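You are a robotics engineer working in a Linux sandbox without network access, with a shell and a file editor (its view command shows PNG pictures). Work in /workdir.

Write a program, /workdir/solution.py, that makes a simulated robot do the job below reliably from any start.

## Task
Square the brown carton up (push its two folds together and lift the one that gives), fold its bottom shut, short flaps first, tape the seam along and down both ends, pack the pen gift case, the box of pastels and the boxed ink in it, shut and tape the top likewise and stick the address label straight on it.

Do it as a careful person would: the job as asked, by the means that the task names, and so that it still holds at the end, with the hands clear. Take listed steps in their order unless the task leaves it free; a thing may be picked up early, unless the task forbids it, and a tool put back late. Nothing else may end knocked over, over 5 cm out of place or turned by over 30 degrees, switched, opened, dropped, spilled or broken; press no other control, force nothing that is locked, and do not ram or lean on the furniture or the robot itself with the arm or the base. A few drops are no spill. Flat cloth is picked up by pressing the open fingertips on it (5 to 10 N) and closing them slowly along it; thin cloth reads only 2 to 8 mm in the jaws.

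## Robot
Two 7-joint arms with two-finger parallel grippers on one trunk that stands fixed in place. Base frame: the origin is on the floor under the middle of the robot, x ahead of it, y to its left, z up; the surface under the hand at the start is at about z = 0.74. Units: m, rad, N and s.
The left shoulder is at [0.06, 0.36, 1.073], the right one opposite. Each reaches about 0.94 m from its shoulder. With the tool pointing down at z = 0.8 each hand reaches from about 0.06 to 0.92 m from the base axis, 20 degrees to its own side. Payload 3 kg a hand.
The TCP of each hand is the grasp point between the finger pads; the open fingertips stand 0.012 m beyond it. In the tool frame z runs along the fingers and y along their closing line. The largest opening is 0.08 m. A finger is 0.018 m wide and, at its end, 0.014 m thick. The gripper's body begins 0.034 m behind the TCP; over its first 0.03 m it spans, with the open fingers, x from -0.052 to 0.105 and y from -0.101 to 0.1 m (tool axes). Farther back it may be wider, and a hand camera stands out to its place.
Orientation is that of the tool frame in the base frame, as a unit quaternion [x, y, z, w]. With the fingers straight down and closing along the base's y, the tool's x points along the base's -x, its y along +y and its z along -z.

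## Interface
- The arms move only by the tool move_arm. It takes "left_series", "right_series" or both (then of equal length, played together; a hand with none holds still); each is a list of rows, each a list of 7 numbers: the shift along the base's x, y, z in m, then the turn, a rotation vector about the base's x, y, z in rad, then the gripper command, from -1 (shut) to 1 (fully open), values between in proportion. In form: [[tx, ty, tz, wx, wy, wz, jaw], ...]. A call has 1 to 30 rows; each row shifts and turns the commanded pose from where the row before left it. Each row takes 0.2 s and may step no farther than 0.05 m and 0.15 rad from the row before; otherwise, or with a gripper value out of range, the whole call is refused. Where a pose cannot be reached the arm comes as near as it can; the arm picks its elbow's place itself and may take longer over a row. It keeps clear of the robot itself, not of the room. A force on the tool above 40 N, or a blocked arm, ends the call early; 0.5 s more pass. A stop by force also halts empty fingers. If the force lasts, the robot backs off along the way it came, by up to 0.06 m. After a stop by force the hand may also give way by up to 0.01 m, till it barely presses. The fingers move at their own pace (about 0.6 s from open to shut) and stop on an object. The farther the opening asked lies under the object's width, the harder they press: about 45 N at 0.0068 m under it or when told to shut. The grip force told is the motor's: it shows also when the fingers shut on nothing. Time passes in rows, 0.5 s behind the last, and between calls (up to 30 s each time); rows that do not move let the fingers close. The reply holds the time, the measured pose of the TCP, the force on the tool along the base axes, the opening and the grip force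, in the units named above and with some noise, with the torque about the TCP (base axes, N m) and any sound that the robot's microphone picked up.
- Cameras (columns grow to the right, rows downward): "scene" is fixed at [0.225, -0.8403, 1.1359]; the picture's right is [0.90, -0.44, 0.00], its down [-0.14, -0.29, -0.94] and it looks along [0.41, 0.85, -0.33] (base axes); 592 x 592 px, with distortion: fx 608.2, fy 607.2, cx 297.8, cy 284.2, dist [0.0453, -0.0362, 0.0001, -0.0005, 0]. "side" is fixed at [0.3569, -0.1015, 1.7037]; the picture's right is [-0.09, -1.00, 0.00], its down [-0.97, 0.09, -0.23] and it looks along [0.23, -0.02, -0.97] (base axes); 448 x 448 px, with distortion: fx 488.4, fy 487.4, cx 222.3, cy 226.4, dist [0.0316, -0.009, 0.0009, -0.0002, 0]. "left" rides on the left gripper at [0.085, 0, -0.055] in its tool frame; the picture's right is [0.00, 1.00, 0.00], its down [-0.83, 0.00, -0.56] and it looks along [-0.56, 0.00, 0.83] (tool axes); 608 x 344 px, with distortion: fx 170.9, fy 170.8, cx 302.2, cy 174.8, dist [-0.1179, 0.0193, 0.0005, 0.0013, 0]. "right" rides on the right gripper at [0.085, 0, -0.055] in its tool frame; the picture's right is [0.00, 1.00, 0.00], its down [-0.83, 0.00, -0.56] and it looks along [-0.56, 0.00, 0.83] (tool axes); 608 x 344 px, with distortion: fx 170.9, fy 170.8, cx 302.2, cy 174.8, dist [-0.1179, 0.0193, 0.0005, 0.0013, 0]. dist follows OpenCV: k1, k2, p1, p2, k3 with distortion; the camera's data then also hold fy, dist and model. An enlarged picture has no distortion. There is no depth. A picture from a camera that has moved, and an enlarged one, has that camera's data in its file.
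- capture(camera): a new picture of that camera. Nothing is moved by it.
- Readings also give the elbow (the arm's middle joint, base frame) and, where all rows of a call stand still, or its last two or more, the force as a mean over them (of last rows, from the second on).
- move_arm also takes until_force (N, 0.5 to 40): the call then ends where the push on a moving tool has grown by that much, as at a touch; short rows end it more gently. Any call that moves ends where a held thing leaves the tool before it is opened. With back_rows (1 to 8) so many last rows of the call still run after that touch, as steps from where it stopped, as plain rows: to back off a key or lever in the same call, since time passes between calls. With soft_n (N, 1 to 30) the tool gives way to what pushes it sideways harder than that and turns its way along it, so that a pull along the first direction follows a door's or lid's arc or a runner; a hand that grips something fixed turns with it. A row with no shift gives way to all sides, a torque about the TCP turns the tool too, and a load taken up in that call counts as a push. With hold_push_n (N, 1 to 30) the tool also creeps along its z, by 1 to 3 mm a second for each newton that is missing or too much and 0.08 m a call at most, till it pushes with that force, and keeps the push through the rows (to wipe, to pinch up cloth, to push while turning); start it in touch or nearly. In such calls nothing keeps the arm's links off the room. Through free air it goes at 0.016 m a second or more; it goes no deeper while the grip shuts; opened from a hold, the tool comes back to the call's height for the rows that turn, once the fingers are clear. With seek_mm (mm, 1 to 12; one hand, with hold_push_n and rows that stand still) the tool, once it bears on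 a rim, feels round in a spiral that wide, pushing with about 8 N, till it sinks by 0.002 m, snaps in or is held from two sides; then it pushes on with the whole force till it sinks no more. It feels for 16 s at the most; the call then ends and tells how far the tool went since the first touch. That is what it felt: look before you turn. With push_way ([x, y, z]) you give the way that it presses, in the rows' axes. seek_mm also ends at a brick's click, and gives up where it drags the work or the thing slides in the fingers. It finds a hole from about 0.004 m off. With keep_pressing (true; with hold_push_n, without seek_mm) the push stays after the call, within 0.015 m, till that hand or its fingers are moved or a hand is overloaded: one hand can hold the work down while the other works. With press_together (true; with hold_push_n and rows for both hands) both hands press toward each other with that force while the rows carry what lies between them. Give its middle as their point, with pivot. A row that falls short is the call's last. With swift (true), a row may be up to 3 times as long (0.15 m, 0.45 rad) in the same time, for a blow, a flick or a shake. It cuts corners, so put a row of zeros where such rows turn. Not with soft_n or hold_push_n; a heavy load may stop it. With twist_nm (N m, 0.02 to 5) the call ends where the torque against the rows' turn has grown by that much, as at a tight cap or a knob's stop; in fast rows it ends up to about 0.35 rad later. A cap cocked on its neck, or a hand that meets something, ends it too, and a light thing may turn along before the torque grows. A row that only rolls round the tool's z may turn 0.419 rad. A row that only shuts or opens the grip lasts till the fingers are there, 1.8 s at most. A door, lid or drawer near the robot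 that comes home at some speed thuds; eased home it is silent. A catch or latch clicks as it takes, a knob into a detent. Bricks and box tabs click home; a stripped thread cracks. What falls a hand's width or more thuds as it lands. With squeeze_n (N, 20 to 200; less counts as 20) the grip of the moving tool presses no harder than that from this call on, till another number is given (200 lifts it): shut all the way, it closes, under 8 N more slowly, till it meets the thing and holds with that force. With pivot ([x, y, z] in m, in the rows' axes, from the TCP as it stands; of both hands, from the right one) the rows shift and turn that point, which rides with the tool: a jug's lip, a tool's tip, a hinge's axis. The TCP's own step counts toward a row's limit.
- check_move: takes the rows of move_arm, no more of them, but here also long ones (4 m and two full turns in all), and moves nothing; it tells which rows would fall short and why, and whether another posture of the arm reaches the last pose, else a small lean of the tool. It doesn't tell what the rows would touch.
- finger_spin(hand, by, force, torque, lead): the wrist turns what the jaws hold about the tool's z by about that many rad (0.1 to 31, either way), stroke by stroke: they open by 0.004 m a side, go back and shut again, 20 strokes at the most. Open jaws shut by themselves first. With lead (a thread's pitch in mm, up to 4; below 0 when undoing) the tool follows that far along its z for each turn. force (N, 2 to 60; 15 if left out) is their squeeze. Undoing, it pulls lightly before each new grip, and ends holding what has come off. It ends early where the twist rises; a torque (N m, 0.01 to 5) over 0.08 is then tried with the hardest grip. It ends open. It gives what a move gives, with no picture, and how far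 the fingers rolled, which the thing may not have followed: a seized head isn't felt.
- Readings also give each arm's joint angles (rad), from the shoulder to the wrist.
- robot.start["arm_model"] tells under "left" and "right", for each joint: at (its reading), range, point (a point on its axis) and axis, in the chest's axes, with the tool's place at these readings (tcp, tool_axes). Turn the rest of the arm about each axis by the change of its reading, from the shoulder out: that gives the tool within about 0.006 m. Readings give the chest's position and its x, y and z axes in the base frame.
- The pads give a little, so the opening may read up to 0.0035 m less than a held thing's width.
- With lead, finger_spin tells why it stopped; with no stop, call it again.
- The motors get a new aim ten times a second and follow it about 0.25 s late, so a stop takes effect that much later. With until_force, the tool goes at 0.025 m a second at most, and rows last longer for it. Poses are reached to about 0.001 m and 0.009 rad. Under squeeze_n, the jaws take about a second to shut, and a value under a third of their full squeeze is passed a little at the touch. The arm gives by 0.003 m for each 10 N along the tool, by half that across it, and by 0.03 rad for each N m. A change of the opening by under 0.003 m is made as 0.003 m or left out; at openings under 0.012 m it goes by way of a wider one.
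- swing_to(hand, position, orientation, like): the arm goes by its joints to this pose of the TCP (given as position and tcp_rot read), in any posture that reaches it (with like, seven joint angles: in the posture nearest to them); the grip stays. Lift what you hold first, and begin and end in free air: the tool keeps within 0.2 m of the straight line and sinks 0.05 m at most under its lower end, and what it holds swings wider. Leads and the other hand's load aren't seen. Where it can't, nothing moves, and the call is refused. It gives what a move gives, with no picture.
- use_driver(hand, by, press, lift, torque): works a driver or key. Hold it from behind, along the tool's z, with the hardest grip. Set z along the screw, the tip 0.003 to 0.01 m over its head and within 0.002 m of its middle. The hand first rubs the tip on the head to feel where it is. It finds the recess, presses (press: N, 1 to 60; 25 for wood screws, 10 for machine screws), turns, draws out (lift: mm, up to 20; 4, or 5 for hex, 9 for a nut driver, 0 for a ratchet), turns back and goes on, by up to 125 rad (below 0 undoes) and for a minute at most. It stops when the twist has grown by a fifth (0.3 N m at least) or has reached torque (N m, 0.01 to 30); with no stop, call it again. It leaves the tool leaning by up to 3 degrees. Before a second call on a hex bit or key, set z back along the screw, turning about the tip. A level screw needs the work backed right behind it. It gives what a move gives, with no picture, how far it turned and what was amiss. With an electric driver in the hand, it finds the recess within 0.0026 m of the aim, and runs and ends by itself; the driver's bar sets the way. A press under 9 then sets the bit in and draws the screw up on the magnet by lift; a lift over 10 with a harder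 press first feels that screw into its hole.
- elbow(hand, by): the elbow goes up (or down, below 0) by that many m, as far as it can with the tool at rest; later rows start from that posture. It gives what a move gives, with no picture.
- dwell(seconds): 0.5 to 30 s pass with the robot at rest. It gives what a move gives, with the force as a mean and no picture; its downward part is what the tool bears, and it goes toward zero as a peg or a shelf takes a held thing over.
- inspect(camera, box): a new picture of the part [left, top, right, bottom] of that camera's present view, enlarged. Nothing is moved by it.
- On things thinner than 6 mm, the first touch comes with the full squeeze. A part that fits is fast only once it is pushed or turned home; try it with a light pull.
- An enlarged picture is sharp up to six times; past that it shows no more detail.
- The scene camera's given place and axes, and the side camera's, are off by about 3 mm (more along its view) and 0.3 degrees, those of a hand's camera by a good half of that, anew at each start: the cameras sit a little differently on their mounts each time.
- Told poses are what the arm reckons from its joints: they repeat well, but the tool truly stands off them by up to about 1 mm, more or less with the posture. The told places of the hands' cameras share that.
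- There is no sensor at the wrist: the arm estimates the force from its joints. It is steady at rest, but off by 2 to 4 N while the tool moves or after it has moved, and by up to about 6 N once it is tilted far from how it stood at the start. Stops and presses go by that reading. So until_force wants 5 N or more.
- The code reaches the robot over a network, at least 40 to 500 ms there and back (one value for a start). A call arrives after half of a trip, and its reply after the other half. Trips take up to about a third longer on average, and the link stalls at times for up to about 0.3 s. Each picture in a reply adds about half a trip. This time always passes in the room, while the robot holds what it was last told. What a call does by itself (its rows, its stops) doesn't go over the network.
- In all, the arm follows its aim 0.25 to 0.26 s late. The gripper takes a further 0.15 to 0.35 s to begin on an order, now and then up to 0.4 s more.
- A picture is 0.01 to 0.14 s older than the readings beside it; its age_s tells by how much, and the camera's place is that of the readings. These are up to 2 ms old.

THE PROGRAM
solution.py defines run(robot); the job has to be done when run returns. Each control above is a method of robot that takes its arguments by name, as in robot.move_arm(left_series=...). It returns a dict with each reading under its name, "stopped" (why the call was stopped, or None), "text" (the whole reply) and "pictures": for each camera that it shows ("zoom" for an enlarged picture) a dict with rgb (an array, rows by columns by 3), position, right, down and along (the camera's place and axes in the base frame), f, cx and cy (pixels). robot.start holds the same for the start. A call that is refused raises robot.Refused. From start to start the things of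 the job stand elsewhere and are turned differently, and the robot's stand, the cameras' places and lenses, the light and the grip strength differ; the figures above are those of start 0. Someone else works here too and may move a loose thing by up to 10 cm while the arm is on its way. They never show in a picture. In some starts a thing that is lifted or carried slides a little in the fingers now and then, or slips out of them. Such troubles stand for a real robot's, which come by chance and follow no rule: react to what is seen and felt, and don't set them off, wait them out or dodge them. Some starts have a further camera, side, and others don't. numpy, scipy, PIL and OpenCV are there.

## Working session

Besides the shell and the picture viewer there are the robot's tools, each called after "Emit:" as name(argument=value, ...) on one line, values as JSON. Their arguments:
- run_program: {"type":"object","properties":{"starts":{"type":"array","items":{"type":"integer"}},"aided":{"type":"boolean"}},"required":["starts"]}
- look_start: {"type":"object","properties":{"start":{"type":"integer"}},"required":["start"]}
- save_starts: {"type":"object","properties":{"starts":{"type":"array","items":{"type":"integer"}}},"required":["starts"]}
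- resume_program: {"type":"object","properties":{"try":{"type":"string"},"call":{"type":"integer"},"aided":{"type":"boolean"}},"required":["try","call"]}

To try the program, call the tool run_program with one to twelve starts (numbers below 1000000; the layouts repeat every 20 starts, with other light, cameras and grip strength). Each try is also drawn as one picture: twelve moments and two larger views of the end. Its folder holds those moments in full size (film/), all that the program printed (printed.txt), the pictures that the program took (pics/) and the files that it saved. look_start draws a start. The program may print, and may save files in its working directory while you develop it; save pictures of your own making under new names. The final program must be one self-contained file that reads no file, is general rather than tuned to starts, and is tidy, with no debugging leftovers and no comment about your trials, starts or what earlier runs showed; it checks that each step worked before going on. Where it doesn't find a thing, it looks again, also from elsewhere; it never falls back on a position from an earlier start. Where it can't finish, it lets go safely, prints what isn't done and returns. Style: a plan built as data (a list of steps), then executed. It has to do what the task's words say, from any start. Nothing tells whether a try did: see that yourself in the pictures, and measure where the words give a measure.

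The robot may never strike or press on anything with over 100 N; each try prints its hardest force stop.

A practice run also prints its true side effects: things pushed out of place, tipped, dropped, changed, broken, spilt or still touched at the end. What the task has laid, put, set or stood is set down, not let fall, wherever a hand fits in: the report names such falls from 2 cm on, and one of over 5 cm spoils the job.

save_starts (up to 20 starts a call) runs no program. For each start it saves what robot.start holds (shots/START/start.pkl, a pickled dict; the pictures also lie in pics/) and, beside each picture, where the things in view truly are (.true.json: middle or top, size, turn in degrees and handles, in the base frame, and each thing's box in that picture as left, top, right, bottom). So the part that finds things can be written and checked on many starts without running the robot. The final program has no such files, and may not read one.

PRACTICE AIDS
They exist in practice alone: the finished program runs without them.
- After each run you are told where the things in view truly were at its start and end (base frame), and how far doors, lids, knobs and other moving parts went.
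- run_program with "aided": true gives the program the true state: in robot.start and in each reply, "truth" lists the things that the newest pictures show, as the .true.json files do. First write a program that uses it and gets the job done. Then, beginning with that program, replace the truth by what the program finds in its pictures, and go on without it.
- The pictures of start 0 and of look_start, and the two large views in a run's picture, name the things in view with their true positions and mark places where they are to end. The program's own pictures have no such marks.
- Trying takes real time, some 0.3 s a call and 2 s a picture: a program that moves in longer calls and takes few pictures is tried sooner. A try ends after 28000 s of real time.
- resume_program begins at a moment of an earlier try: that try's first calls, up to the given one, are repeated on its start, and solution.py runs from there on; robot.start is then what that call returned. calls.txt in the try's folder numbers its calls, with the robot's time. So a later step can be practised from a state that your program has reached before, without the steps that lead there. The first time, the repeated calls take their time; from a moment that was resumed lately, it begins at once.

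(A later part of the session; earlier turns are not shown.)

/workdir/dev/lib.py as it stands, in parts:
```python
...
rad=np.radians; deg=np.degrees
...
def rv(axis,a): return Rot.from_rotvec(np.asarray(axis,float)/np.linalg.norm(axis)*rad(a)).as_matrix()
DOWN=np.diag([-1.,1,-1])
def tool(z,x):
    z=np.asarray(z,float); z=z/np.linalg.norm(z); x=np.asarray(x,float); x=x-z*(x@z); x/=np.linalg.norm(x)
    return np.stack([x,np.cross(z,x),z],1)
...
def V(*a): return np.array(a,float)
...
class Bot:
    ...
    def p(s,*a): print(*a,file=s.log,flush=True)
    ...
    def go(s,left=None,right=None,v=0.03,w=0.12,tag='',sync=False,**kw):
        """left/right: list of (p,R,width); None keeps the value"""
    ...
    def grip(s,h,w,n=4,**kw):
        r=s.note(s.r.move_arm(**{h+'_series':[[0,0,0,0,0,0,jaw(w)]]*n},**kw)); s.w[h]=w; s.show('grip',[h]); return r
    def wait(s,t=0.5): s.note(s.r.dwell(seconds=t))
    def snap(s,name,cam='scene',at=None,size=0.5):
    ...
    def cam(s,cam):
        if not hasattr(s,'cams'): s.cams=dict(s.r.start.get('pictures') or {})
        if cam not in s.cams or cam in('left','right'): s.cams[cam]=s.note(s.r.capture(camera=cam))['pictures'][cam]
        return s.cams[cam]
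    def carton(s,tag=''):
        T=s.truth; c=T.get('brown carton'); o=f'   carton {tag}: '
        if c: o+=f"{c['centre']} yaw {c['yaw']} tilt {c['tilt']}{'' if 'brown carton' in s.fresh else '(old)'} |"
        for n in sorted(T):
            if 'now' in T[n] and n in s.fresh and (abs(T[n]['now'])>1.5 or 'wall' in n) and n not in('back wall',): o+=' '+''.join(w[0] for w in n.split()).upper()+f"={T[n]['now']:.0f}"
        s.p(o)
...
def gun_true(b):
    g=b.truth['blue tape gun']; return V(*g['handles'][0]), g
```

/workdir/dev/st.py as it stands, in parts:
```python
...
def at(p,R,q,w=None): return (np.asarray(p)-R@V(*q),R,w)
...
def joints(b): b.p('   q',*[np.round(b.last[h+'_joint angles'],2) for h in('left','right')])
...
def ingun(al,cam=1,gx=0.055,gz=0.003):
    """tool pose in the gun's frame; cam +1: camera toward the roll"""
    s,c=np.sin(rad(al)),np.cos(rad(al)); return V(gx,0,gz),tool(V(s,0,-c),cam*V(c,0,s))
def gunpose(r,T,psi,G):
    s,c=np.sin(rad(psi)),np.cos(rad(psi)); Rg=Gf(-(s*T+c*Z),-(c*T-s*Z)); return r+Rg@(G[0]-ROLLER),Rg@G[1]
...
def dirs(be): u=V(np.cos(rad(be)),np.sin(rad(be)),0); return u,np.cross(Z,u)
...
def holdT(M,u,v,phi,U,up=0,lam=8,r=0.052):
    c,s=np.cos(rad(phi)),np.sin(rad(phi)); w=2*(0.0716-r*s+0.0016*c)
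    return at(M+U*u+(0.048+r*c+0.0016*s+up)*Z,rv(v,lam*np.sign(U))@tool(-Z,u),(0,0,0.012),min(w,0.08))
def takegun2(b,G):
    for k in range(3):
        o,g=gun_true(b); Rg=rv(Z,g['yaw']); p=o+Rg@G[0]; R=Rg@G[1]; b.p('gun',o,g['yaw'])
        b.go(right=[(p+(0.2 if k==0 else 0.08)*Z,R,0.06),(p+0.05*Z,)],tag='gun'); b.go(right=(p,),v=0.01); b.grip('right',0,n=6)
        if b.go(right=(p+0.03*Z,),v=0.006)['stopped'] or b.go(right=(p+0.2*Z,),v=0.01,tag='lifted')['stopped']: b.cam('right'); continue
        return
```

```bash
cd /workdir; sed -n '99,113p' runs/058*/calls.txt; cat > solution.py <<'EOF'
import sys; sys.path.insert(0,'/workdir/dev')
from st import *
@guard
def run(b):
    M=V(0.5,-0.2,0.859); u,v=dirs(203.8); T=u; top=M[2]+0.0496; G=ingun(0,-1,0.06,0)
    P=lambda a,z,psi,s=0:gunpose(V(M[0],M[1],top)+a*T+z*Z+s*v,T,psi,G)
    b.wait(1); b.cam('right')
    takegun2(b,G); joints(b)
    b.go(right=P(-0.10,0.0,-15,0.2),v=0.02,w=0.08,tag='upright'); joints(b)
    H=lambda *a,**k:holdT(M,u,v,*a,**k)
    b.go(left=[H(40,0.04,up=0.05),H(40,0.04,up=0.01)],tag='above')
    b.go(left=[H(a,0.04) for a in np.arange(45,91,5)]+[H(90,0.04,up=-0.008)],v=0.005,tag='hold')
    hold=dict(left=(None,))
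    b.go(right=[P(-0.145,0.0,-15,0.1),P(-0.145,0,-15),P(-0.135,-0.055,-15)],v=0.015,**hold,tag='pre'); joints(b)
    b.snap('pre',at=M,size=0.6); b.cam('left'); b.carton(); b.p(b.truth.get('blue tape gun'))
EOF
```

```text
99 224.6 s capture
100 229.4 s move_arm
101 229.8 s capture
102 232.3 s move_arm
103 234.1 s move_arm
104 237.2 s move_arm
105 239.1 s move_arm
106 243.4 s move_arm
107 245.8 s move_arm
108 249.4 s move_arm
109 252.9 s move_arm
110 256.4 s move_arm
111 260.9 s move_arm
112 261.3 s inspect
113 262.0 s capture
```

Emit:
resume_program(try="058_start15", call=107, aided=true)

```text
start 15: the program ran to its end; ended at 279 s after 14 calls; force stops 0; side effects: parcel back bottom is still touched; parcel front bottom is still touched; picture: runs/059_start15/film.png
truly, at the start (base frame, m): brown carton middle [0.477, -0.254, 0.742], turned -92.0 degrees; pen gift case middle [0.391, 0.054, 0.753], turned -81.0 degrees; brown carton inside top [0.435, -0.253, 0.813], turned -92.0 degrees; box of pastels middle [0.493, 0.088, 0.752], turned -50.0 degrees; boxed ink middle [0.499, -0.033, 0.766], turned 167.0 degrees; address label middle [0.676, 0.021, 0.815], turned -76.0 degrees; brown carton back top flap middle [0.555, -0.398, 0.751], turned to 0.0 degrees (shut 90.0, open 0.0); brown carton right top flap middle [0.55, -0.432, 0.744], turned to -0.0 degrees (shut 90.0, open 0.0); brown carton back wall middle [0.471, -0.394, 0.751], turned to 178.0 degrees (shut 90.0, open 0.0); brown carton right wall middle [0.47, -0.429, 0.744], turned to 2.0 degrees (shut 90.0, open 0.0); blue tape gun middle [0.609, -0.6, 0.769], turned 2.0 degrees; label feeder middle [0.702, 0.027, 0.777], turned -76.0 degrees; brown carton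 back bottom flap middle [0.388, -0.391, 0.751], turned to 0.0 degrees (shut 90.0, open 0.0); brown carton right bottom flap middle [0.39, -0.426, 0.744], turned to -0.0 degrees (shut 90.0, open 0.0); brown carton front top flap middle [0.561, -0.258, 0.742], turned to 0.0 degrees (shut 90.0, open 0.0); carton leaflet middle [0.791, -0.285, 0.873], turned -90.0 degrees
truly, at the end (base frame, m): brown carton middle [0.473, -0.133, 0.859], turned -156.0 degrees; pen gift case middle [0.391, 0.054, 0.753], turned -81.0 degrees; brown carton inside top [0.502, -0.199, 0.901], turned -156.0 degrees; box of pastels middle [0.493, 0.088, 0.752], turned -50.0 degrees; boxed ink middle [0.497, -0.028, 0.766], turned 168.0 degrees; address label middle [0.676, 0.021, 0.815], turned -76.0 degrees; brown carton right bottom flap middle [0.435, -0.23, 0.903], turned to 90.0 degrees (shut 90.0, open 0.0); brown carton back bottom flap middle [0.512, -0.234, 0.907], turned to 90.3 degrees (shut 90.0, open 0.0); brown carton front bottom flap middle [0.487, -0.166, 0.907], turned to 90.3 degrees (shut 90.0, open 0.0); brown carton right wall middle [0.402, -0.243, 0.859], turned to 88.0 degrees (shut 90.0, open 0.0); brown carton back wall middle [0.527, -0.267, 0.859], turned to 92.0 degrees (shut 90.0, open 0.0); brown carton left bottom flap middle [0.564, -0.17, 0.903], turned to 90.0 degrees (shut 90.0, open 0.0); brown carton right top flap middle [0.402, -0.243, 0.779], turned to -0.0 degrees (shut 90.0, open 0.0); brown carton left wall middle [0.598, -0.157, 0.859], turned to 88.0 degrees (shut 90.0, open 0.0); brown carton back top flap middle [0.526, -0.266, 0.775], turned to 0.9 degrees (shut 90.0, open 0.0); brown carton front top flap middle [0.473, -0.134, 0.775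], turned to 0.7 degrees (shut 90.0, open 0.0)
truly, parts that move: brown carton back top flap turns from 90 (shut) to 0 (open) degrees: 0 at the start, 0 to 0.9 on the way, 0.9 at the end; brown carton right top flap turns from 90 (shut) to 0 (open) degrees: -0 at the start, -0 to -0 on the way, -0 at the end; brown carton back wall turns from 90 (shut) to 0 (open) degrees: 178 at the start, 92 to 178 on the way, 92 at the end; brown carton right wall turns from 90 (shut) to 0 (open) degrees: 2 at the start, 2 to 88 on the way, 88 at the end; brown carton back bottom flap turns from 90 (shut) to 0 (open) degrees: 0 at the start, 0 to 90.3 on the way, 90.3 at the end; brown carton right bottom flap turns from 90 (shut) to 0 (open) degrees: -0 at the start, -0 to 90 on the way, 90 at the end; brown carton front top flap turns from 90 (shut) to 0 (open) degrees: 0 at the start, 0 to 0.9 on the way, 0.7 at the end; brown carton front bottom flap turns from 90 (shut) to 0 (open) degrees: 52.8 at the start, 52.8 to 90.3 on the way, 90.3 at the end
```

```bash
cd /workdir; dev/see; tail -1 runs/059*/calls.txt
```

```text
/workdir/runs/059_start15
gun [ 0.516 -0.622  1.119] 2.0
[252] gun |R 576,-619,1170 e0,1,0 0d F-1,0,0 heard:thud
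[254]  |R 576,-619,1119 e0,1,0 0d F-1,2,-2
[257] grip |R 576,-619,1119 e0,1,0 0d F-1,1,-2 o0.0/32
[259]  |R 576,-619,1149 e0,1,0 0d F0,1,-2 o0.0/33
[263] lifted |R 576,-620,1318 e0,0,-1 0d F-1,1,-2 o0.0/32
   q [ 0.48 -0.12  0.06  2.18  0.01  1.07  0.53] [-0.52  0.15  0.06  1.24 -0.    1.76 -0.5 ]
[266] upright |R 622,-534,1251 e-125,-225,179 85d F-1,0,-1 o0.0/32
   q [ 0.48 -0.12  0.06  2.18  0.01  1.07  0.53] [-0.41  0.73  0.17  0.46  0.05  2.39  0.04]
[269] above |L 462,-216,970 e0,0,1 0d F0,1,-2
[273] hold |L 463,-217,922 e1,-1,9 0d F-1,2,14
[277] pre |L 463,-218,922 e1,-1,9 0d F-2,2,15 |R 574,-338,1197 e-125,-225,180 85d F0,1,-3 o0.0/33
   q [ 0.87  0.63  0.14  1.57 -0.27  0.94  1.56] [-0.29  0.12  0.25  1.57  0.22  1.84  0.26]
   carton : [0.473, -0.133, 0.859] yaw -156.0 tilt 90 | BBF=90 FBF=90 LBF=90 LW=88 RBF=90 RW=88
{'name': 'blue tape gun', 'centre': [0.619, -0.788, 0.777], 'size': [0.307, 0.125, 0.058], 'yaw': -9.0, 'tilt': 18, 'foot_top_z': [0.722, 0.832], 'handles': [[0.524, -0.79, 0.777]]}
121 278.4 s capture
```

```bash
cd /workdir; cat >> dev/st.py <<'EOF'
def getgun(b,G,goal,**kw):
    for k in range(4):
        if not(0.018<b.last['right_opening']<0.026 and b.last['right_grasp_force']>10):
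            p=b.cmd['right'][0]
            b.go(right=(V(.45,-.55,1.02),DOWN,0.06),**kw); b.cam('right')
            o,g=gun_true(b); Rg=rv(Z,g['yaw']); p=o+Rg@G[0]; R=Rg@G[1]; b.p('gun',o,g['yaw'],g['tilt'])
            if g['tilt']>5: raise Abort
            b.go(right=[(p+0.1*Z,R,0.06),(p+0.04*Z,)],tag='gun',**kw); b.go(right=(p,),v=0.01,**kw); b.grip('right',0,n=6)
            if b.go(right=(p+0.02*Z,),v=0.006,**kw)['stopped'] or b.go(right=(p+0.1*Z,),v=0.015,tag='lifted',**kw)['stopped']: b.wait(1); continue
        if b.go(right=goal,v=0.02,w=0.08,tag='upright',**kw)['stopped']: b.wait(1); continue
        return
EOF
cat > solution.py <<'EOF'
import sys; sys.path.insert(0,'/workdir/dev')
from st import *
@guard
def run(b):
    M=V(0.5,-0.2,0.859); u,v=dirs(203.8); T=u; top=M[2]+0.0496; G=ingun(0,-1,0.06,0)
    P=lambda a,z,psi,s=0:gunpose(V(M[0],M[1],top)+a*T+z*Z+s*v,T,psi,G)
    H=lambda *a,**k:holdT(M,u,v,*a,**k)
    getgun(b,G,P(-0.10,-0.08,-10,0.2)); joints(b)
    b.go(left=[H(40,0.04,up=0.05),H(40,0.04,up=0.01)],tag='above')
    b.go(left=[H(a,0.04) for a in np.arange(45,91,5)]+[H(90,0.04,up=-0.008)],v=0.005,tag='hold')
    hold=dict(left=(None,))
    b.go(right=[P(-0.145,-0.055,-15,0.12),P(-0.145,-0.055,-15),P(-0.135,-0.055,-15)],v=0.015,**hold,tag='pre'); joints(b)
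    b.snap('pre',at=M,size=0.6); b.cam('left'); b.carton(); b.p(b.truth.get('blue tape gun'))
EOF
```

```text
(no output)
```

Emit:
resume_program(try="058_start15", call=101, aided=true)

```text
start 15: the program ran to its end; ended at 262 s after 14 calls; force stops 0; side effects: parcel back bottom is still touched; parcel front bottom is still touched; parcel gun is still touched; picture: runs/060_start15/film.png
truly, at the start (base frame, m): brown carton middle [0.477, -0.254, 0.742], turned -92.0 degrees; pen gift case middle [0.391, 0.054, 0.753], turned -81.0 degrees; brown carton inside top [0.435, -0.253, 0.813], turned -92.0 degrees; box of pastels middle [0.493, 0.088, 0.752], turned -50.0 degrees; boxed ink middle [0.499, -0.033, 0.766], turned 167.0 degrees; address label middle [0.676, 0.021, 0.815], turned -76.0 degrees; brown carton back top flap middle [0.555, -0.398, 0.751], turned to 0.0 degrees (shut 90.0, open 0.0); brown carton right top flap middle [0.55, -0.432, 0.744], turned to -0.0 degrees (shut 90.0, open 0.0); brown carton back wall middle [0.471, -0.394, 0.751], turned to 178.0 degrees (shut 90.0, open 0.0); brown carton right wall middle [0.47, -0.429, 0.744], turned to 2.0 degrees (shut 90.0, open 0.0); blue tape gun middle [0.609, -0.6, 0.769], turned 2.0 degrees; label feeder middle [0.702, 0.027, 0.777], turned -76.0 degrees; brown carton back bottom flap middle [0.388, -0.391, 0.751], turned to 0.0 degrees (shut 90.0, open 0.0); brown carton right bottom flap middle [0.39, -0.426, 0.744], turned to -0.0 degrees (shut 90.0, open 0.0); brown carton front top flap middle [0.561, -0.258, 0.742], turned to 0.0 degrees (shut 90.0, open 0.0); carton leaflet middle [0.791, -0.285, 0.873], turned -90.0 degrees
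truly, at the end (base frame, m): brown carton middle [0.473, -0.134, 0.859], turned -156.0 degrees; pen gift case middle [0.391, 0.054, 0.753], turned -81.0 degrees; brown carton inside top [0.502, -0.199, 0.901], turned -156.0 degrees; box of pastels middle [0.493, 0.088, 0.752], turned -50.0 degrees; boxed ink middle [0.497, -0.028, 0.766], turned 168.0 degrees; address label middle [0.676, 0.021, 0.815], turned -76.0 degrees; brown carton right bottom flap middle [0.435, -0.23, 0.903], turned to 90.0 degrees (shut 90.0, open 0.0); brown carton back bottom flap middle [0.512, -0.234, 0.907], turned to 90.3 degrees (shut 90.0, open 0.0); brown carton front bottom flap middle [0.487, -0.166, 0.907], turned to 90.3 degrees (shut 90.0, open 0.0); blue tape gun middle [0.705, -0.109, 0.981], turned -154.0 degrees; brown carton right wall middle [0.402, -0.244, 0.859], turned to 88.0 degrees (shut 90.0, open 0.0); brown carton back wall middle [0.527, -0.267, 0.859], turned to 92.0 degrees (shut 90.0, open 0.0); brown carton left bottom flap middle [0.565, -0.171, 0.903], turned to 90.0 degrees (shut 90.0, open 0.0); brown carton right top flap middle [0.402, -0.243, 0.779], turned to -0.0 degrees (shut 90.0, open 0.0); brown carton left wall middle [0.598, -0.157, 0.859], turned to 88.0 degrees (shut 90.0, open 0.0); brown carton back top flap middle [0.526, -0.266, 0.775], turned to 1.4 degrees (shut 90.0, open 0.0)
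truly, parts that move: brown carton back top flap turns from 90 (shut) to 0 (open) degrees: 0 at the start, 0 to 1.4 on the way, 1.4 at the end; brown carton right top flap turns from 90 (shut) to 0 (open) degrees: -0 at the start, -0 to -0 on the way, -0 at the end; brown carton back wall turns from 90 (shut) to 0 (open) degrees: 178 at the start, 92 to 178 on the way, 92 at the end; brown carton right wall turns from 90 (shut) to 0 (open) degrees: 2 at the start, 2 to 88 on the way, 88 at the end; brown carton back bottom flap turns from 90 (shut) to 0 (open) degrees: 0 at the start, 0 to 90.3 on the way, 90.3 at the end; brown carton right bottom flap turns from 90 (shut) to 0 (open) degrees: -0 at the start, -0 to 90 on the way, 90 at the end; brown carton front top flap turns from 90 (shut) to 0 (open) degrees: 0 at the start, 0 to 0.8 on the way, 0.3 at the end; brown carton front bottom flap turns from 90 (shut) to 0 (open) degrees: 52.8 at the start, 52.8 to 90.3 on the way, 90.3 at the end
```

```bash
cd /workdir; dev/see; tail -1 runs/060*/calls.txt
```

```text
/workdir/runs/060_start15
[232]  |R 450,-549,1020 e0,1,0 0d F-1,0,-2
gun [ 0.516 -0.621  0.769] 2.0 0
[235] gun |R 576,-618,810 e0,1,1 1d F-1,-1,-1
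[237]  |R 576,-618,770 e0,1,1 1d F-2,0,0
[240] grip |R 575,-618,769 e-1,1,0 0d F-2,1,0 o22.1/42
[242]  |R 576,-618,789 e0,1,0 0d F-2,0,-6 o22.1/42
[244] lifted |R 575,-618,868 e-1,1,-1 0d F-1,0,-6 o22.1/42
[250] upright |R 733,-316,999 e-1,0,1 0d F1,2,-6 o22.1/42
   q [ 0.48 -0.12  0.06  2.18  0.01  1.07  0.53] [-0.42  1.2   0.4   0.83  0.94  2.05  1.29]
[253] above |L 462,-216,969 e0,0,-1 0d F0,2,-1
[257] hold |L 463,-218,922 e1,-1,9 0d F-1,2,15
[261] pre |L 463,-218,922 e1,-1,9 0d F-1,2,15 |R 697,-112,1017 e-1,0,0 0d F0,2,-7 o22.1/42
   q [ 0.87  0.63  0.14  1.57 -0.28  0.94  1.56] [-0.27  0.92  0.48  1.33  1.05  1.68  1.26]
   carton : [0.473, -0.134, 0.859] yaw -156.0 tilt 90 | BBF=90 FBF=90 LBF=90 LW=88 RBF=90 RW=88
{'name': 'blue tape gun', 'centre': [0.705, -0.109, 0.981], 'size': [0.307, 0.125, 0.058], 'yaw': -154.0, 'tilt': 89, 'foot_top_z': [0.816, 1.146], 'handles': [[0.711, -0.105, 1.076]]}
115 262.1 s capture
```

```bash
cd /workdir; ls runs | tail -3; cat solution.py | head -20
```

```text
058_start15
059_start15
060_start15
import sys; sys.path.insert(0,'/workdir/dev')
from st import *
@guard
def run(b):
    M=V(0.5,-0.2,0.859); u,v=dirs(203.8); T=u; top=M[2]+0.0496; G=ingun(0,-1,0.06,0)
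    P=lambda a,z,psi,s=0:gunpose(V(M[0],M[1],top)+a*T+z*Z+s*v,T,psi,G)
    H=lambda *a,**k:holdT(M,u,v,*a,**k)
    getgun(b,G,P(-0.10,-0.08,-10,0.2)); joints(b)
    b.go(left=[H(40,0.04,up=0.05),H(40,0.04,up=0.01)],tag='above')
    b.go(left=[H(a,0.04) for a in np.arange(45,91,5)]+[H(90,0.04,up=-0.008)],v=0.005,tag='hold')
    hold=dict(left=(None,))
    b.go(right=[P(-0.145,-0.055,-15,0.12),P(-0.145,-0.055,-15),P(-0.135,-0.055,-15)],v=0.015,**hold,tag='pre'); joints(b)
    b.snap('pre',at=M,size=0.6); b.cam('left'); b.carton(); b.p(b.truth.get('blue tape gun'))
```

View /workdir/tmp/v.png

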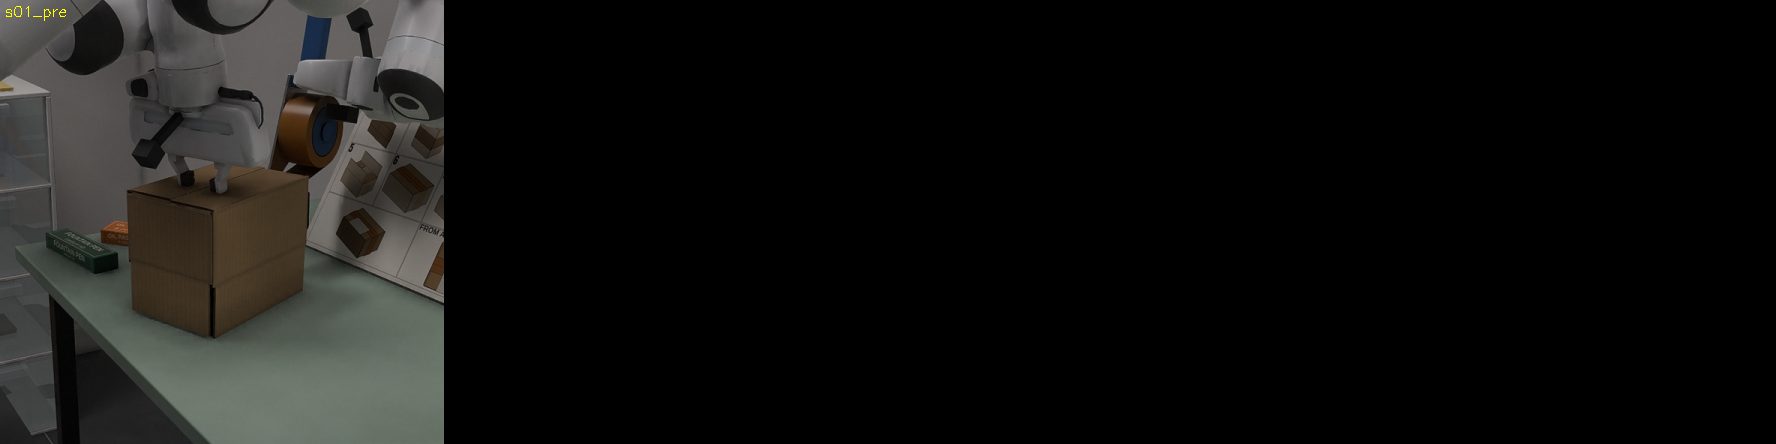

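```bash
cd /workdir; sed -i 's/\${1:-4} \${2:-0.75}/${1:-$(ls $R\/s[0-9]*.png | wc -l | awk '"'"'{print ($1>4)?4:$1}'"'"')} ${2:-0.75}/' dev/see; cat > solution.py <<'EOF'
import sys; sys.path.insert(0,'/workdir/dev')
from st import *
@guard
def run(b):
    M=V(0.5,-0.2,0.859); u,v=dirs(203.8); T=u; top=M[2]+0.0496; G=ingun(0,-1,0.06,0)
    P=lambda a,z,psi,s=0:gunpose(V(M[0],M[1],top)+a*T+z*Z+s*v,T,psi,G)
    H=lambda *a,**k:holdT(M,u,v,*a,**k)
    hold=dict(left=(None,))
    if b.last['right_opening']<0.015: raise Abort
    b.go(left=H(90,0.04,up=-0.011),tag='more')
    b.go(right=P(-0.10,-0.055,-15),v=0.002,until_force=5,tag='touch',**hold)
    a=(b.cmd['right'][0]-P(0,-0.055,-15)[0])@T; b.p('a',a); a+=0.006
    b.go(right=P(a,-0.055,-15),v=0.003,tag='press',**hold)
    b.go(right=P(a,-0.03,-15),v=0.005,tag='up',**hold); b.cam('left'); b.carton()
    b.go(right=P(a,-0.005,-15),v=0.005,tag='up',**hold)
    b.go(right=[P(a,0.008,-15),P(a+0.003,0.017,-13),P(-0.095,0.02,-8)],v=0.004,w=0.05,tag='corner',**hold)
    b.go(right=P(-0.095,0.0,-8),v=0.002,until_force=6,tag='down',**hold)
    z=(b.cmd['right'][0]-P(-0.095,0,-8)[0])@Z; b.p('z',z); z-=0.002
    b.go(right=P(-0.085,z,-2),v=0.004,w=0.04,tag='top',**hold); b.snap('top',at=M,size=0.4); b.carton()
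    b.go(left=[H(90,0.04,up=0.03),(H(90,0.04,up=0.08)[0]-0.15*v,)],right=(None,),v=0.02,tag='left off'); b.cam('left'); b.carton()
    b.go(right=[P(-0.04,z,3),P(0.0,z,6)],v=0.008,w=0.04,tag='seam'); b.cam('left'); b.carton()
    b.go(right=[P(0.05,z,12),P(0.095,z,20)],v=0.008,w=0.04,tag='seam'); joints(b); b.snap('seam',at=M,size=0.4); b.carton()
    b.go(right=P(0.097,z,35),v=0.008,w=0.05,tag='lean'); b.go(right=P(0.1,z,50),v=0.008,w=0.05,tag='lean'); joints(b); b.snap('lean',at=M,size=0.6); b.carton()
EOF
```

```text
(no output)
```

Emit:
resume_program(try="060_start15", call=115, aided=true)

```text
start 15: the program ran to its end; ended at 301 s after 20 calls; force stops 0; side effects: parcel gun is still touched; picture: runs/061_start15/film.png
truly, at the start (base frame, m): brown carton middle [0.477, -0.254, 0.742], turned -92.0 degrees; pen gift case middle [0.391, 0.054, 0.753], turned -81.0 degrees; brown carton inside top [0.435, -0.253, 0.813], turned -92.0 degrees; box of pastels middle [0.493, 0.088, 0.752], turned -50.0 degrees; boxed ink middle [0.499, -0.033, 0.766], turned 167.0 degrees; address label middle [0.676, 0.021, 0.815], turned -76.0 degrees; brown carton back top flap middle [0.555, -0.398, 0.751], turned to 0.0 degrees (shut 90.0, open 0.0); brown carton right top flap middle [0.55, -0.432, 0.744], turned to -0.0 degrees (shut 90.0, open 0.0); brown carton back wall middle [0.471, -0.394, 0.751], turned to 178.0 degrees (shut 90.0, open 0.0); brown carton right wall middle [0.47, -0.429, 0.744], turned to 2.0 degrees (shut 90.0, open 0.0); blue tape gun middle [0.609, -0.6, 0.769], turned 2.0 degrees; label feeder middle [0.702, 0.027, 0.777], turned -76.0 degrees; brown carton back bottom flap middle [0.388, -0.391, 0.751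], turned to 0.0 degrees (shut 90.0, open 0.0); brown carton right bottom flap middle [0.39, -0.426, 0.744], turned to -0.0 degrees (shut 90.0, open 0.0); brown carton front top flap middle [0.561, -0.258, 0.742], turned to 0.0 degrees (shut 90.0, open 0.0); carton leaflet middle [0.791, -0.285, 0.873], turned -90.0 degrees
truly, at the end (base frame, m): brown carton middle [0.471, -0.136, 0.859], turned -155.0 degrees; pen gift case middle [0.391, 0.054, 0.753], turned -81.0 degrees; brown carton inside top [0.501, -0.201, 0.901], turned -155.0 degrees; box of pastels middle [0.493, 0.088, 0.752], turned -50.0 degrees; boxed ink middle [0.497, -0.028, 0.766], turned 168.0 degrees; address label middle [0.676, 0.021, 0.815], turned -76.0 degrees; blue tape gun middle [0.339, -0.273, 1.05], turned 23.0 degrees; brown carton front bottom flap middle [0.486, -0.168, 0.907], turned to 90.0 degrees (shut 90.0, open 0.0); brown carton right bottom flap middle [0.434, -0.233, 0.903], turned to 89.7 degrees (shut 90.0, open 0.0); brown carton left bottom flap middle [0.563, -0.171, 0.903], turned to 89.7 degrees (shut 90.0, open 0.0); brown carton back bottom flap middle [0.511, -0.236, 0.907], turned to 89.9 degrees (shut 90.0, open 0.0); brown carton right wall middle [0.401, -0.246, 0.859], turned to 87.8 degrees (shut 90.0, open 0.0); brown carton front top flap middle [0.471, -0.136, 0.775], turned to 0.6 degrees (shut 90.0, open 0.0); brown carton back wall middle [0.526, -0.268, 0.859], turned to 92.2 degrees (shut 90.0, open 0.0); brown carton right top flap middle [0.401, -0.246, 0.779], turned to -0.0 degrees (shut 90.0, open 0.0); brown carton back top flap middle [0.526, -0.267, 0.775], turned to 1.8 degrees (shut 90.0, open 0.0)
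truly, parts that move: brown carton back top flap turns from 90 (shut) to 0 (open) degrees: 0 at the start, 0 to 2.7 on the way, 1.8 at the end; brown carton right top flap turns from 90 (shut) to 0 (open) degrees: -0 at the start, -0 to -0 on the way, -0 at the end; brown carton back wall turns from 90 (shut) to 0 (open) degrees: 178 at the start, 92 to 178 on the way, 92.2 at the end; brown carton right wall turns from 90 (shut) to 0 (open) degrees: 2 at the start, 2 to 88 on the way, 87.8 at the end; brown carton back bottom flap turns from 90 (shut) to 0 (open) degrees: 0 at the start, 0 to 90.4 on the way, 89.9 at the end; brown carton right bottom flap turns from 90 (shut) to 0 (open) degrees: -0 at the start, -0 to 90.5 on the way, 89.7 at the end; brown carton front top flap turns from 90 (shut) to 0 (open) degrees: 0 at the start, 0 to 0.8 on the way, 0.6 at the end; brown carton front bottom flap turns from 90 (shut) to 0 (open) degrees: 52.8 at the start, 52.8 to 90.4 on the way, 90 at the end
```

```bash
cd /workdir; dev/see; tail -1 $(ls -d runs/* | tail -1)/calls.txt
```

```text
/workdir/runs/061_start15
[264] more |L 463,-219,922 e1,-2,12 0d F-1,3,35
[267] touch |L 464,-219,925 e0,0,0 0d F-2,1,7 |R 678,-121,1017 e0,0,0 0d F1,3,-7 o22.1/42 STOP row 13 (right hand): F changed by as much as was
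a -0.1128284589545101
[269] press |L 462,-221,925 e-2,-2,0 0d F-5,-1,7 |R 674,-123,1018 e2,1,1 1d F6,4,-6 o22.1/42
[271] up |L 462,-221,925 e-2,-2,0 0d F-5,-1,6 |R 674,-122,1043 e1,1,1 1d F8,3,-8 o22.2/42 heard:rip
   carton : [0.471, -0.137, 0.859] yaw -155.0 tilt 90 | BBF=87 BTF=3 FBF=87 LBF=90 LW=88 RBF=90 RW=88
[273] up |L 462,-221,925 e-2,-2,0 0d F-5,-1,6 |R 674,-123,1068 e1,1,1 1d F7,4,-7 o22.2/42 heard:rip
[277] corner |L 462,-220,925 e-1,-1,0 0d F-3,-1,6 |R 643,-137,1100 e0,0,-1 1d F1,1,-7 o22.1/42
[280] down |L 462,-220,923 e0,0,0 0d F-2,0,1 |R 643,-137,1089 e0,0,0 0d F0,2,-7 o22.1/42 STOP row 9 (right hand): F changed by as much as was  heard:rip
z 0.00809142043078137
[282] top |L 462,-220,923 e0,0,0 0d F-1,0,-1 |R 617,-148,1095 e0,1,2 0d F3,4,4 o22.1/42
   carton : [0.471, -0.136, 0.859] yaw -155.0 tilt 90 | BBF=90 BTF=2 FBF=90 LBF=90 LW=88 RBF=90 RW=88
[286] left off |L 401,-79,1000 e0,1,-1 0d F0,1,-2 |R 617,-148,1094 e0,1,2 0d F3,3,4 o22.1/42
   carton : [0.471, -0.136, 0.859] yaw -155.0 tilt 90 | BBF=90 BTF=2 FBF=90 LBF=90 RBF=90 RW=88
[290] seam |R 517,-194,1098 e0,-1,2 1d F1,4,2 o22.1/42 heard:rip, rip, rip
   carton : [0.471, -0.136, 0.859] yaw -155.0 tilt 90 | BBF=90 BTF=2 FBF=90 LBF=90 RBF=90 RW=88
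[295] seam |R 389,-250,1096 e0,-1,1 0d F2,2,-2 o22.1/42 heard:rip, rip, rip
   q [ 0.78  0.09  0.16  2.16 -0.19  0.87  1.48] [-0.68 -0.09  0.41  2.47  1.04  2.04  0.25]
   carton : [0.471, -0.136, 0.859] yaw -155.0 tilt 90 | BBF=90 FBF=90 LBF=90 LW=88 RBF=90 RW=88
[298] lean |R 345,-270,1082 e0,-1,0 0d F1,4,-4 o21.9/42
[301] lean |R 305,-287,1058 e1,-1,0 0d F1,3,-3 o21.9/42
   q [ 0.78  0.09  0.16  2.16 -0.19  0.87  1.48] [-0.72 -0.18  0.29  2.67  0.85  2.06 -0.45]
   carton : [0.471, -0.136, 0.859] yaw -155.0 tilt 90 | BBF=90 BTF=2 FBF=90 LBF=90 RBF=90 RW=88
135 301.0 s inspect
```

```bash
cd /workdir; cat > solution.py <<'EOF'
import sys; sys.path.insert(0,'/workdir/dev')
from st import *
@guard
def run(b):
    M=V(0.4985,-0.202,0.859); u,v=dirs(204.5); T=u; top=M[2]+0.0496; G=ingun(0,-1,0.06,0)
    P=lambda a,z,psi,s=0:gunpose(V(M[0],M[1],top)+a*T+z*Z+s*v,T,psi,G)
    H=lambda up:at(M-0.04*u+(0.0496+up)*Z,rv(T,8)@tool(-Z,u),(0,0,0.012),0.045)
    b.p(H(0)[1][:,2]@v)
    if b.last['right_opening']<0.015: raise Abort
    z=0.004
    b.go(left=[H(0.08),H(0.01)],right=P(0.1,z,50),v=0.02,tag='left on'); b.go(left=H(-0.006),right=(None,),v=0.004,tag='hold'); joints(b)
    hold=dict(left=H(-0.006))
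    b.go(right=P(0.108,z,55),v=0.003,tag='edge',**hold)
    b.go(right=[P(0.108+0.005*np.sin(t),0.005*np.cos(t),55+deg(t)/9) for t in rad(V(30,60,90))]+[P(0.113,-0.008,65)],v=0.002,w=0.04,tag='corner',**hold); b.snap('corner',at=M+0.1*u,size=0.4); b.carton()
    for zz in(-0.025,-0.04,-0.058):
        b.go(right=P(0.112,zz,65),v=0.004,tag='down',**hold); b.cam('left'); b.carton(); b.p('   torque',b.last['right_torque'])
    joints(b); b.snap('wall',at=M+0.1*u,size=0.4)
    b.go(right=P(0.116,-0.06,52),v=0.004,w=0.04,tag='lean',**hold)
    b.go(right=P(0.118,-0.065,42),v=0.004,w=0.04,tag='lean',**hold); b.snap('lean',at=M+0.1*u,size=0.4)
    b.go(right=P(0.118,-0.078,42),v=0.004,w=0.04,tag='pull',**hold); b.carton()
EOF
```

```text
(no output)
```

Emit:
resume_program(try="061_start15", call=135, aided=true)

```text
start 15: the program ran to its end; ended at 332 s after 17 calls; force stops 0; side effects: parcel front bottom is still touched; parcel gun is still touched; picture: runs/062_start15/film.png
truly, at the start (base frame, m): brown carton middle [0.477, -0.254, 0.742], turned -92.0 degrees; pen gift case middle [0.391, 0.054, 0.753], turned -81.0 degrees; brown carton inside top [0.435, -0.253, 0.813], turned -92.0 degrees; box of pastels middle [0.493, 0.088, 0.752], turned -50.0 degrees; boxed ink middle [0.499, -0.033, 0.766], turned 167.0 degrees; address label middle [0.676, 0.021, 0.815], turned -76.0 degrees; brown carton back top flap middle [0.555, -0.398, 0.751], turned to 0.0 degrees (shut 90.0, open 0.0); brown carton right top flap middle [0.55, -0.432, 0.744], turned to -0.0 degrees (shut 90.0, open 0.0); brown carton back wall middle [0.471, -0.394, 0.751], turned to 178.0 degrees (shut 90.0, open 0.0); brown carton right wall middle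 [0.47, -0.429, 0.744], turned to 2.0 degrees (shut 90.0, open 0.0); blue tape gun middle [0.609, -0.6, 0.769], turned 2.0 degrees; label feeder middle [0.702, 0.027, 0.777], turned -76.0 degrees; brown carton back bottom flap middle [0.388, -0.391, 0.751], turned to 0.0 degrees (shut 90.0, open 0.0); brown carton right bottom flap middle [0.39, -0.426, 0.744], turned to -0.0 degrees (shut 90.0, open 0.0); brown carton front top flap middle [0.561, -0.258, 0.742], turned to 0.0 degrees (shut 90.0, open 0.0); carton leaflet middle [0.791, -0.285, 0.873], turned -90.0 degrees
truly, at the end (base frame, m): brown carton middle [0.473, -0.136, 0.859], turned -155.0 degrees; pen gift case middle [0.391, 0.054, 0.753], turned -81.0 degrees; brown carton inside top [0.504, -0.201, 0.901], turned -155.0 degrees; box of pastels middle [0.493, 0.088, 0.752], turned -50.0 degrees; boxed ink middle [0.497, -0.028, 0.766], turned 168.0 degrees; address label middle [0.676, 0.021, 0.815], turned -76.0 degrees; brown carton left bottom flap middle [0.566, -0.171, 0.903], turned to 89.7 degrees (shut 90.0, open 0.0); brown carton front bottom flap middle [0.489, -0.169, 0.907], turned to 90.1 degrees (shut 90.0, open 0.0); brown carton back bottom flap middle [0.515, -0.236, 0.907], turned to 89.9 degrees (shut 90.0, open 0.0); blue tape gun middle [0.335, -0.272, 0.974], turned 31.0 degrees; brown carton left wall middle [0.598, -0.157, 0.859], turned to 87.8 degrees (shut 90.0, open 0.0); brown carton back wall middle [0.53, -0.268, 0.859], turned to 92.2 degrees (shut 90.0, open 0.0); brown carton right bottom flap middle [0.438, -0.234, 0.903], turned to 89.7 degrees (shut 90.0, open 0.0); brown carton right wall middle [0.405, -0.248, 0.859], turned to 87.8 degrees (shut 90.0,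 open 0.0); brown carton front top flap middle [0.473, -0.136, 0.775], turned to -0.1 degrees (shut 90.0, open 0.0); brown carton back top flap middle [0.529, -0.267, 0.775], turned to 2.1 degrees (shut 90.0, open 0.0)
truly, parts that move: brown carton back top flap turns from 90 (shut) to 0 (open) degrees: 0 at the start, 0 to 2.9 on the way, 2.1 at the end; brown carton right top flap turns from 90 (shut) to 0 (open) degrees: -0 at the start, -0 to -0 on the way, -0 at the end; brown carton back wall turns from 90 (shut) to 0 (open) degrees: 178 at the start, 92 to 178 on the way, 92.2 at the end; brown carton right wall turns from 90 (shut) to 0 (open) degrees: 2 at the start, 2 to 88 on the way, 87.8 at the end; brown carton back bottom flap turns from 90 (shut) to 0 (open) degrees: 0 at the start, 0 to 90.4 on the way, 89.9 at the end; brown carton right bottom flap turns from 90 (shut) to 0 (open) degrees: -0 at the start, -0 to 90.5 on the way, 89.7 at the end; brown carton front top flap turns from 90 (shut) to 0 (open) degrees: 0 at the start, -0.6 to 0.6 on the way, -0.1 at the end; brown carton front bottom flap turns from 90 (shut) to 0 (open) degrees: 90.3 at the start, 87 to 90.4 on the way, 90.1 at the end
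```

```bash
cd /workdir; dev/see; tail -1 $(ls -d runs/* | tail -1)/calls.txt
```

```text
/workdir/runs/062_start15
0.13917310096006544
[305] left on |L 534,-184,931 e0,0,1 0d F0,0,0 |R 304,-289,1056 e0,1,0 1d F0,2,1 o21.9/42
[307] hold |L 534,-185,924 e0,-1,10 1d F-1,3,15 |R 304,-290,1056 e0,1,0 1d F1,2,0 o21.9/42
   q [ 0.73  0.63  0.15  1.58 -0.08  0.81  1.32] [-0.72 -0.16  0.29  2.67  0.84  2.06 -0.47]
[309] edge |L 535,-185,924 e0,-1,10 1d F0,2,14 |R 285,-298,1046 e-1,1,0 1d F-1,2,1 o21.9/42
[315] corner |L 535,-185,924 e0,-1,10 1d F0,2,14 |R 261,-308,1008 e-2,1,-2 1d F-3,2,-6 o22.3/42 heard:rip
   carton : [0.472, -0.137, 0.859] yaw -155.0 tilt 90 | BBF=90 BTF=3 FBF=90 LBF=90 LW=88 RBF=90 RW=88
[318] down |L 535,-185,924 e0,-1,10 1d F0,2,14 |R 261,-308,992 e-2,1,-1 2d F-4,1,-6 o22.3/42
   carton : [0.472, -0.137, 0.859] yaw -155.0 tilt 90 | BBF=90 BTF=3 FBF=90 LBF=90 LW=88 RBF=90 RW=88
   torque [-0.08, 0.92, 0.35]
[320] down |L 535,-185,924 e0,-1,10 1d F-1,2,15 |R 261,-308,977 e-2,1,-1 1d F-4,1,-7 o22.3/42
   carton : [0.472, -0.137, 0.859] yaw -155.0 tilt 90 | BBF=90 BTF=3 FBF=90 LBF=90 LW=88 RBF=90 RW=88
   torque [-0.05, 0.83, 0.24]
[322] down |L 535,-185,924 e1,-1,10 1d F0,2,15 |R 262,-308,959 e-2,1,-1 2d F-4,2,-6 o22.3/42
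   carton : [0.472, -0.137, 0.859] yaw -155.0 tilt 90 | BBF=90 BTF=3 FBF=90 LBF=90 LW=88 RBF=90 RW=88
   torque [-0.27, 0.8, 0.39]
   q [ 0.73  0.63  0.15  1.58 -0.08  0.81  1.32] [-0.72  0.08  0.22  2.74  0.68  1.82 -0.89]
[327] lean |L 535,-185,924 e0,-1,10 1d F-1,2,15 |R 284,-298,987 e-1,1,-1 1d F0,2,-8 o22.3/42
[329] lean |L 535,-185,924 e0,-1,10 1d F-1,2,14 |R 306,-288,1000 e-1,1,-1 0d F-2,1,-8 o22.3/42 heard:snap
[331] pull |L 537,-184,924 e2,0,10 1d F2,2,14 |R 304,-288,988 e-3,1,0 0d F-9,-3,-1 o22.2/42
   carton : [0.473, -0.136, 0.859] yaw -155.0 tilt 90 | BBF=90 BTF=2 FBF=90 LBF=90 LW=88 RBF=90 RW=88
152 331.4 s move_arm
```

View /workdir/tmp/v.png

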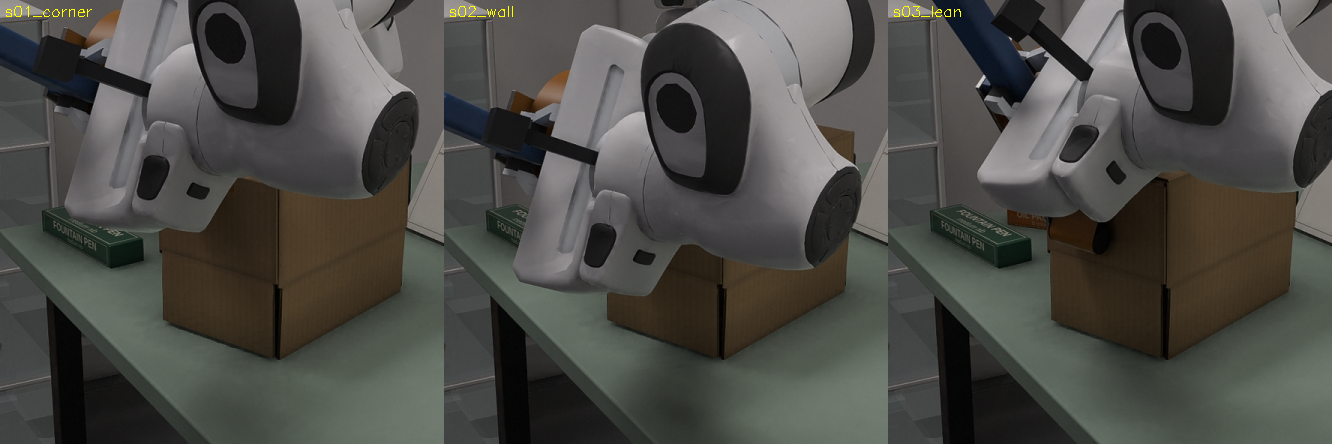

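```bash
cd /workdir; cat > solution.py <<'EOF'
import sys; sys.path.insert(0,'/workdir/dev')
from st import *
@guard
def run(b):
    M=V(0.4985,-0.202,0.859); u,v=dirs(204.5); T=u; top=M[2]+0.0496; G=ingun(0,-1,0.06,0)
    P=lambda a,z,psi,s=0:gunpose(V(M[0],M[1],top)+a*T+z*Z+s*v,T,psi,G)
    b.go(right=[P(0.135,-0.07,42),P(0.135,0.05,35),P(0.0,0.1,10,0.15)],left=(b.cmd['left'][0]+0.1*Z-0.12*v,),v=0.02)
    b.snap('end',at=M+0.1*u+0.02*Z,size=0.2); b.snap('top',cam='left',at=M+0.05*Z,size=0.3)
EOF
```

```text
(no output)
```

Emit:
resume_program(try="062_start15", call=152, aided=true)

```text
start 15: the program ran to its end; ended at 341 s after 5 calls; force stops 0; side effects: parcel gun is still touched; picture: runs/063_start15/film.png
truly, at the start (base frame, m): brown carton middle [0.477, -0.254, 0.742], turned -92.0 degrees; pen gift case middle [0.391, 0.054, 0.753], turned -81.0 degrees; brown carton inside top [0.435, -0.253, 0.813], turned -92.0 degrees; box of pastels middle [0.493, 0.088, 0.752], turned -50.0 degrees; boxed ink middle [0.499, -0.033, 0.766], turned 167.0 degrees; address label middle [0.676, 0.021, 0.815], turned -76.0 degrees; brown carton back top flap middle [0.555, -0.398, 0.751], turned to 0.0 degrees (shut 90.0, open 0.0); brown carton right top flap middle [0.55, -0.432, 0.744], turned to -0.0 degrees (shut 90.0, open 0.0); brown carton back wall middle [0.471, -0.394, 0.751], turned to 178.0 degrees (shut 90.0, open 0.0); brown carton right wall middle [0.47, -0.429, 0.744], turned to 2.0 degrees (shut 90.0, open 0.0); blue tape gun middle [0.609, -0.6, 0.769], turned 2.0 degrees; label feeder middle [0.702, 0.027, 0.777], turned -76.0 degrees; brown carton back bottom flap middle [0.388, -0.391, 0.751], turned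 to 0.0 degrees (shut 90.0, open 0.0); brown carton right bottom flap middle [0.39, -0.426, 0.744], turned to -0.0 degrees (shut 90.0, open 0.0); brown carton front top flap middle [0.561, -0.258, 0.742], turned to 0.0 degrees (shut 90.0, open 0.0); carton leaflet middle [0.791, -0.285, 0.873], turned -90.0 degrees
truly, at the end (base frame, m): brown carton middle [0.467, -0.127, 0.859], turned -152.0 degrees; pen gift case middle [0.391, 0.054, 0.753], turned -81.0 degrees; brown carton inside top [0.5, -0.19, 0.901], turned -152.0 degrees; box of pastels middle [0.493, 0.088, 0.752], turned -50.0 degrees; boxed ink middle [0.497, -0.028, 0.766], turned 168.0 degrees; address label middle [0.676, 0.021, 0.815], turned -76.0 degrees; blue tape gun middle [0.589, -0.323, 1.159], turned 48.0 degrees; brown carton front bottom flap middle [0.483, -0.158, 0.907], turned to 90.1 degrees (shut 90.0, open 0.0); brown carton left bottom flap middle [0.56, -0.157, 0.903], turned to 89.8 degrees (shut 90.0, open 0.0); brown carton back bottom flap middle [0.512, -0.225, 0.907], turned to 89.9 degrees (shut 90.0, open 0.0); brown carton right bottom flap middle [0.435, -0.226, 0.903], turned to 89.8 degrees (shut 90.0, open 0.0); brown carton left wall middle [0.592, -0.142, 0.859], turned to 87.8 degrees (shut 90.0, open 0.0); brown carton right wall middle [0.403, -0.241, 0.859], turned to 87.8 degrees (shut 90.0, open 0.0); brown carton back wall middle [0.529, -0.256, 0.859], turned to 92.2 degrees (shut 90.0, open 0.0); brown carton front top flap middle [0.467, -0.127, 0.775], turned to 1.3 degrees (shut 90.0, open 0.0); brown carton right top flap middle [0.403, -0.241, 0.779], turned to -0.0 degrees (shut 90.0, open 0.0)
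truly, parts that move: brown carton back top flap turns from 90 (shut) to 0 (open) degrees: 0 at the start, 0 to 2.9 on the way, 2.1 at the end; brown carton right top flap turns from 90 (shut) to 0 (open) degrees: -0 at the start, -0 to -0 on the way, -0 at the end; brown carton back wall turns from 90 (shut) to 0 (open) degrees: 178 at the start, 92.2 to 178 on the way, 92.2 at the end; brown carton right wall turns from 90 (shut) to 0 (open) degrees: 2 at the start, 2 to 87.8 on the way, 87.8 at the end; brown carton back bottom flap turns from 90 (shut) to 0 (open) degrees: 0 at the start, 0 to 89.9 on the way, 89.9 at the end; brown carton right bottom flap turns from 90 (shut) to 0 (open) degrees: -0 at the start, -0 to 89.8 on the way, 89.8 at the end; brown carton front top flap turns from 90 (shut) to 0 (open) degrees: 0 at the start, -0.6 to 1.3 on the way, 1.3 at the end; brown carton front bottom flap turns from 90 (shut) to 0 (open) degrees: 90 at the start, 90 to 90.1 on the way, 90.1 at the end
```

```bash
cd /workdir; dev/see 2 1
```

```text
/workdir/runs/063_start15
[339]  |L 485,-75,1014 e-2,0,-10 0d F-1,0,-1 |R 570,-335,1189 e4,1,-2 1d F0,2,-7 o22.1/42
```

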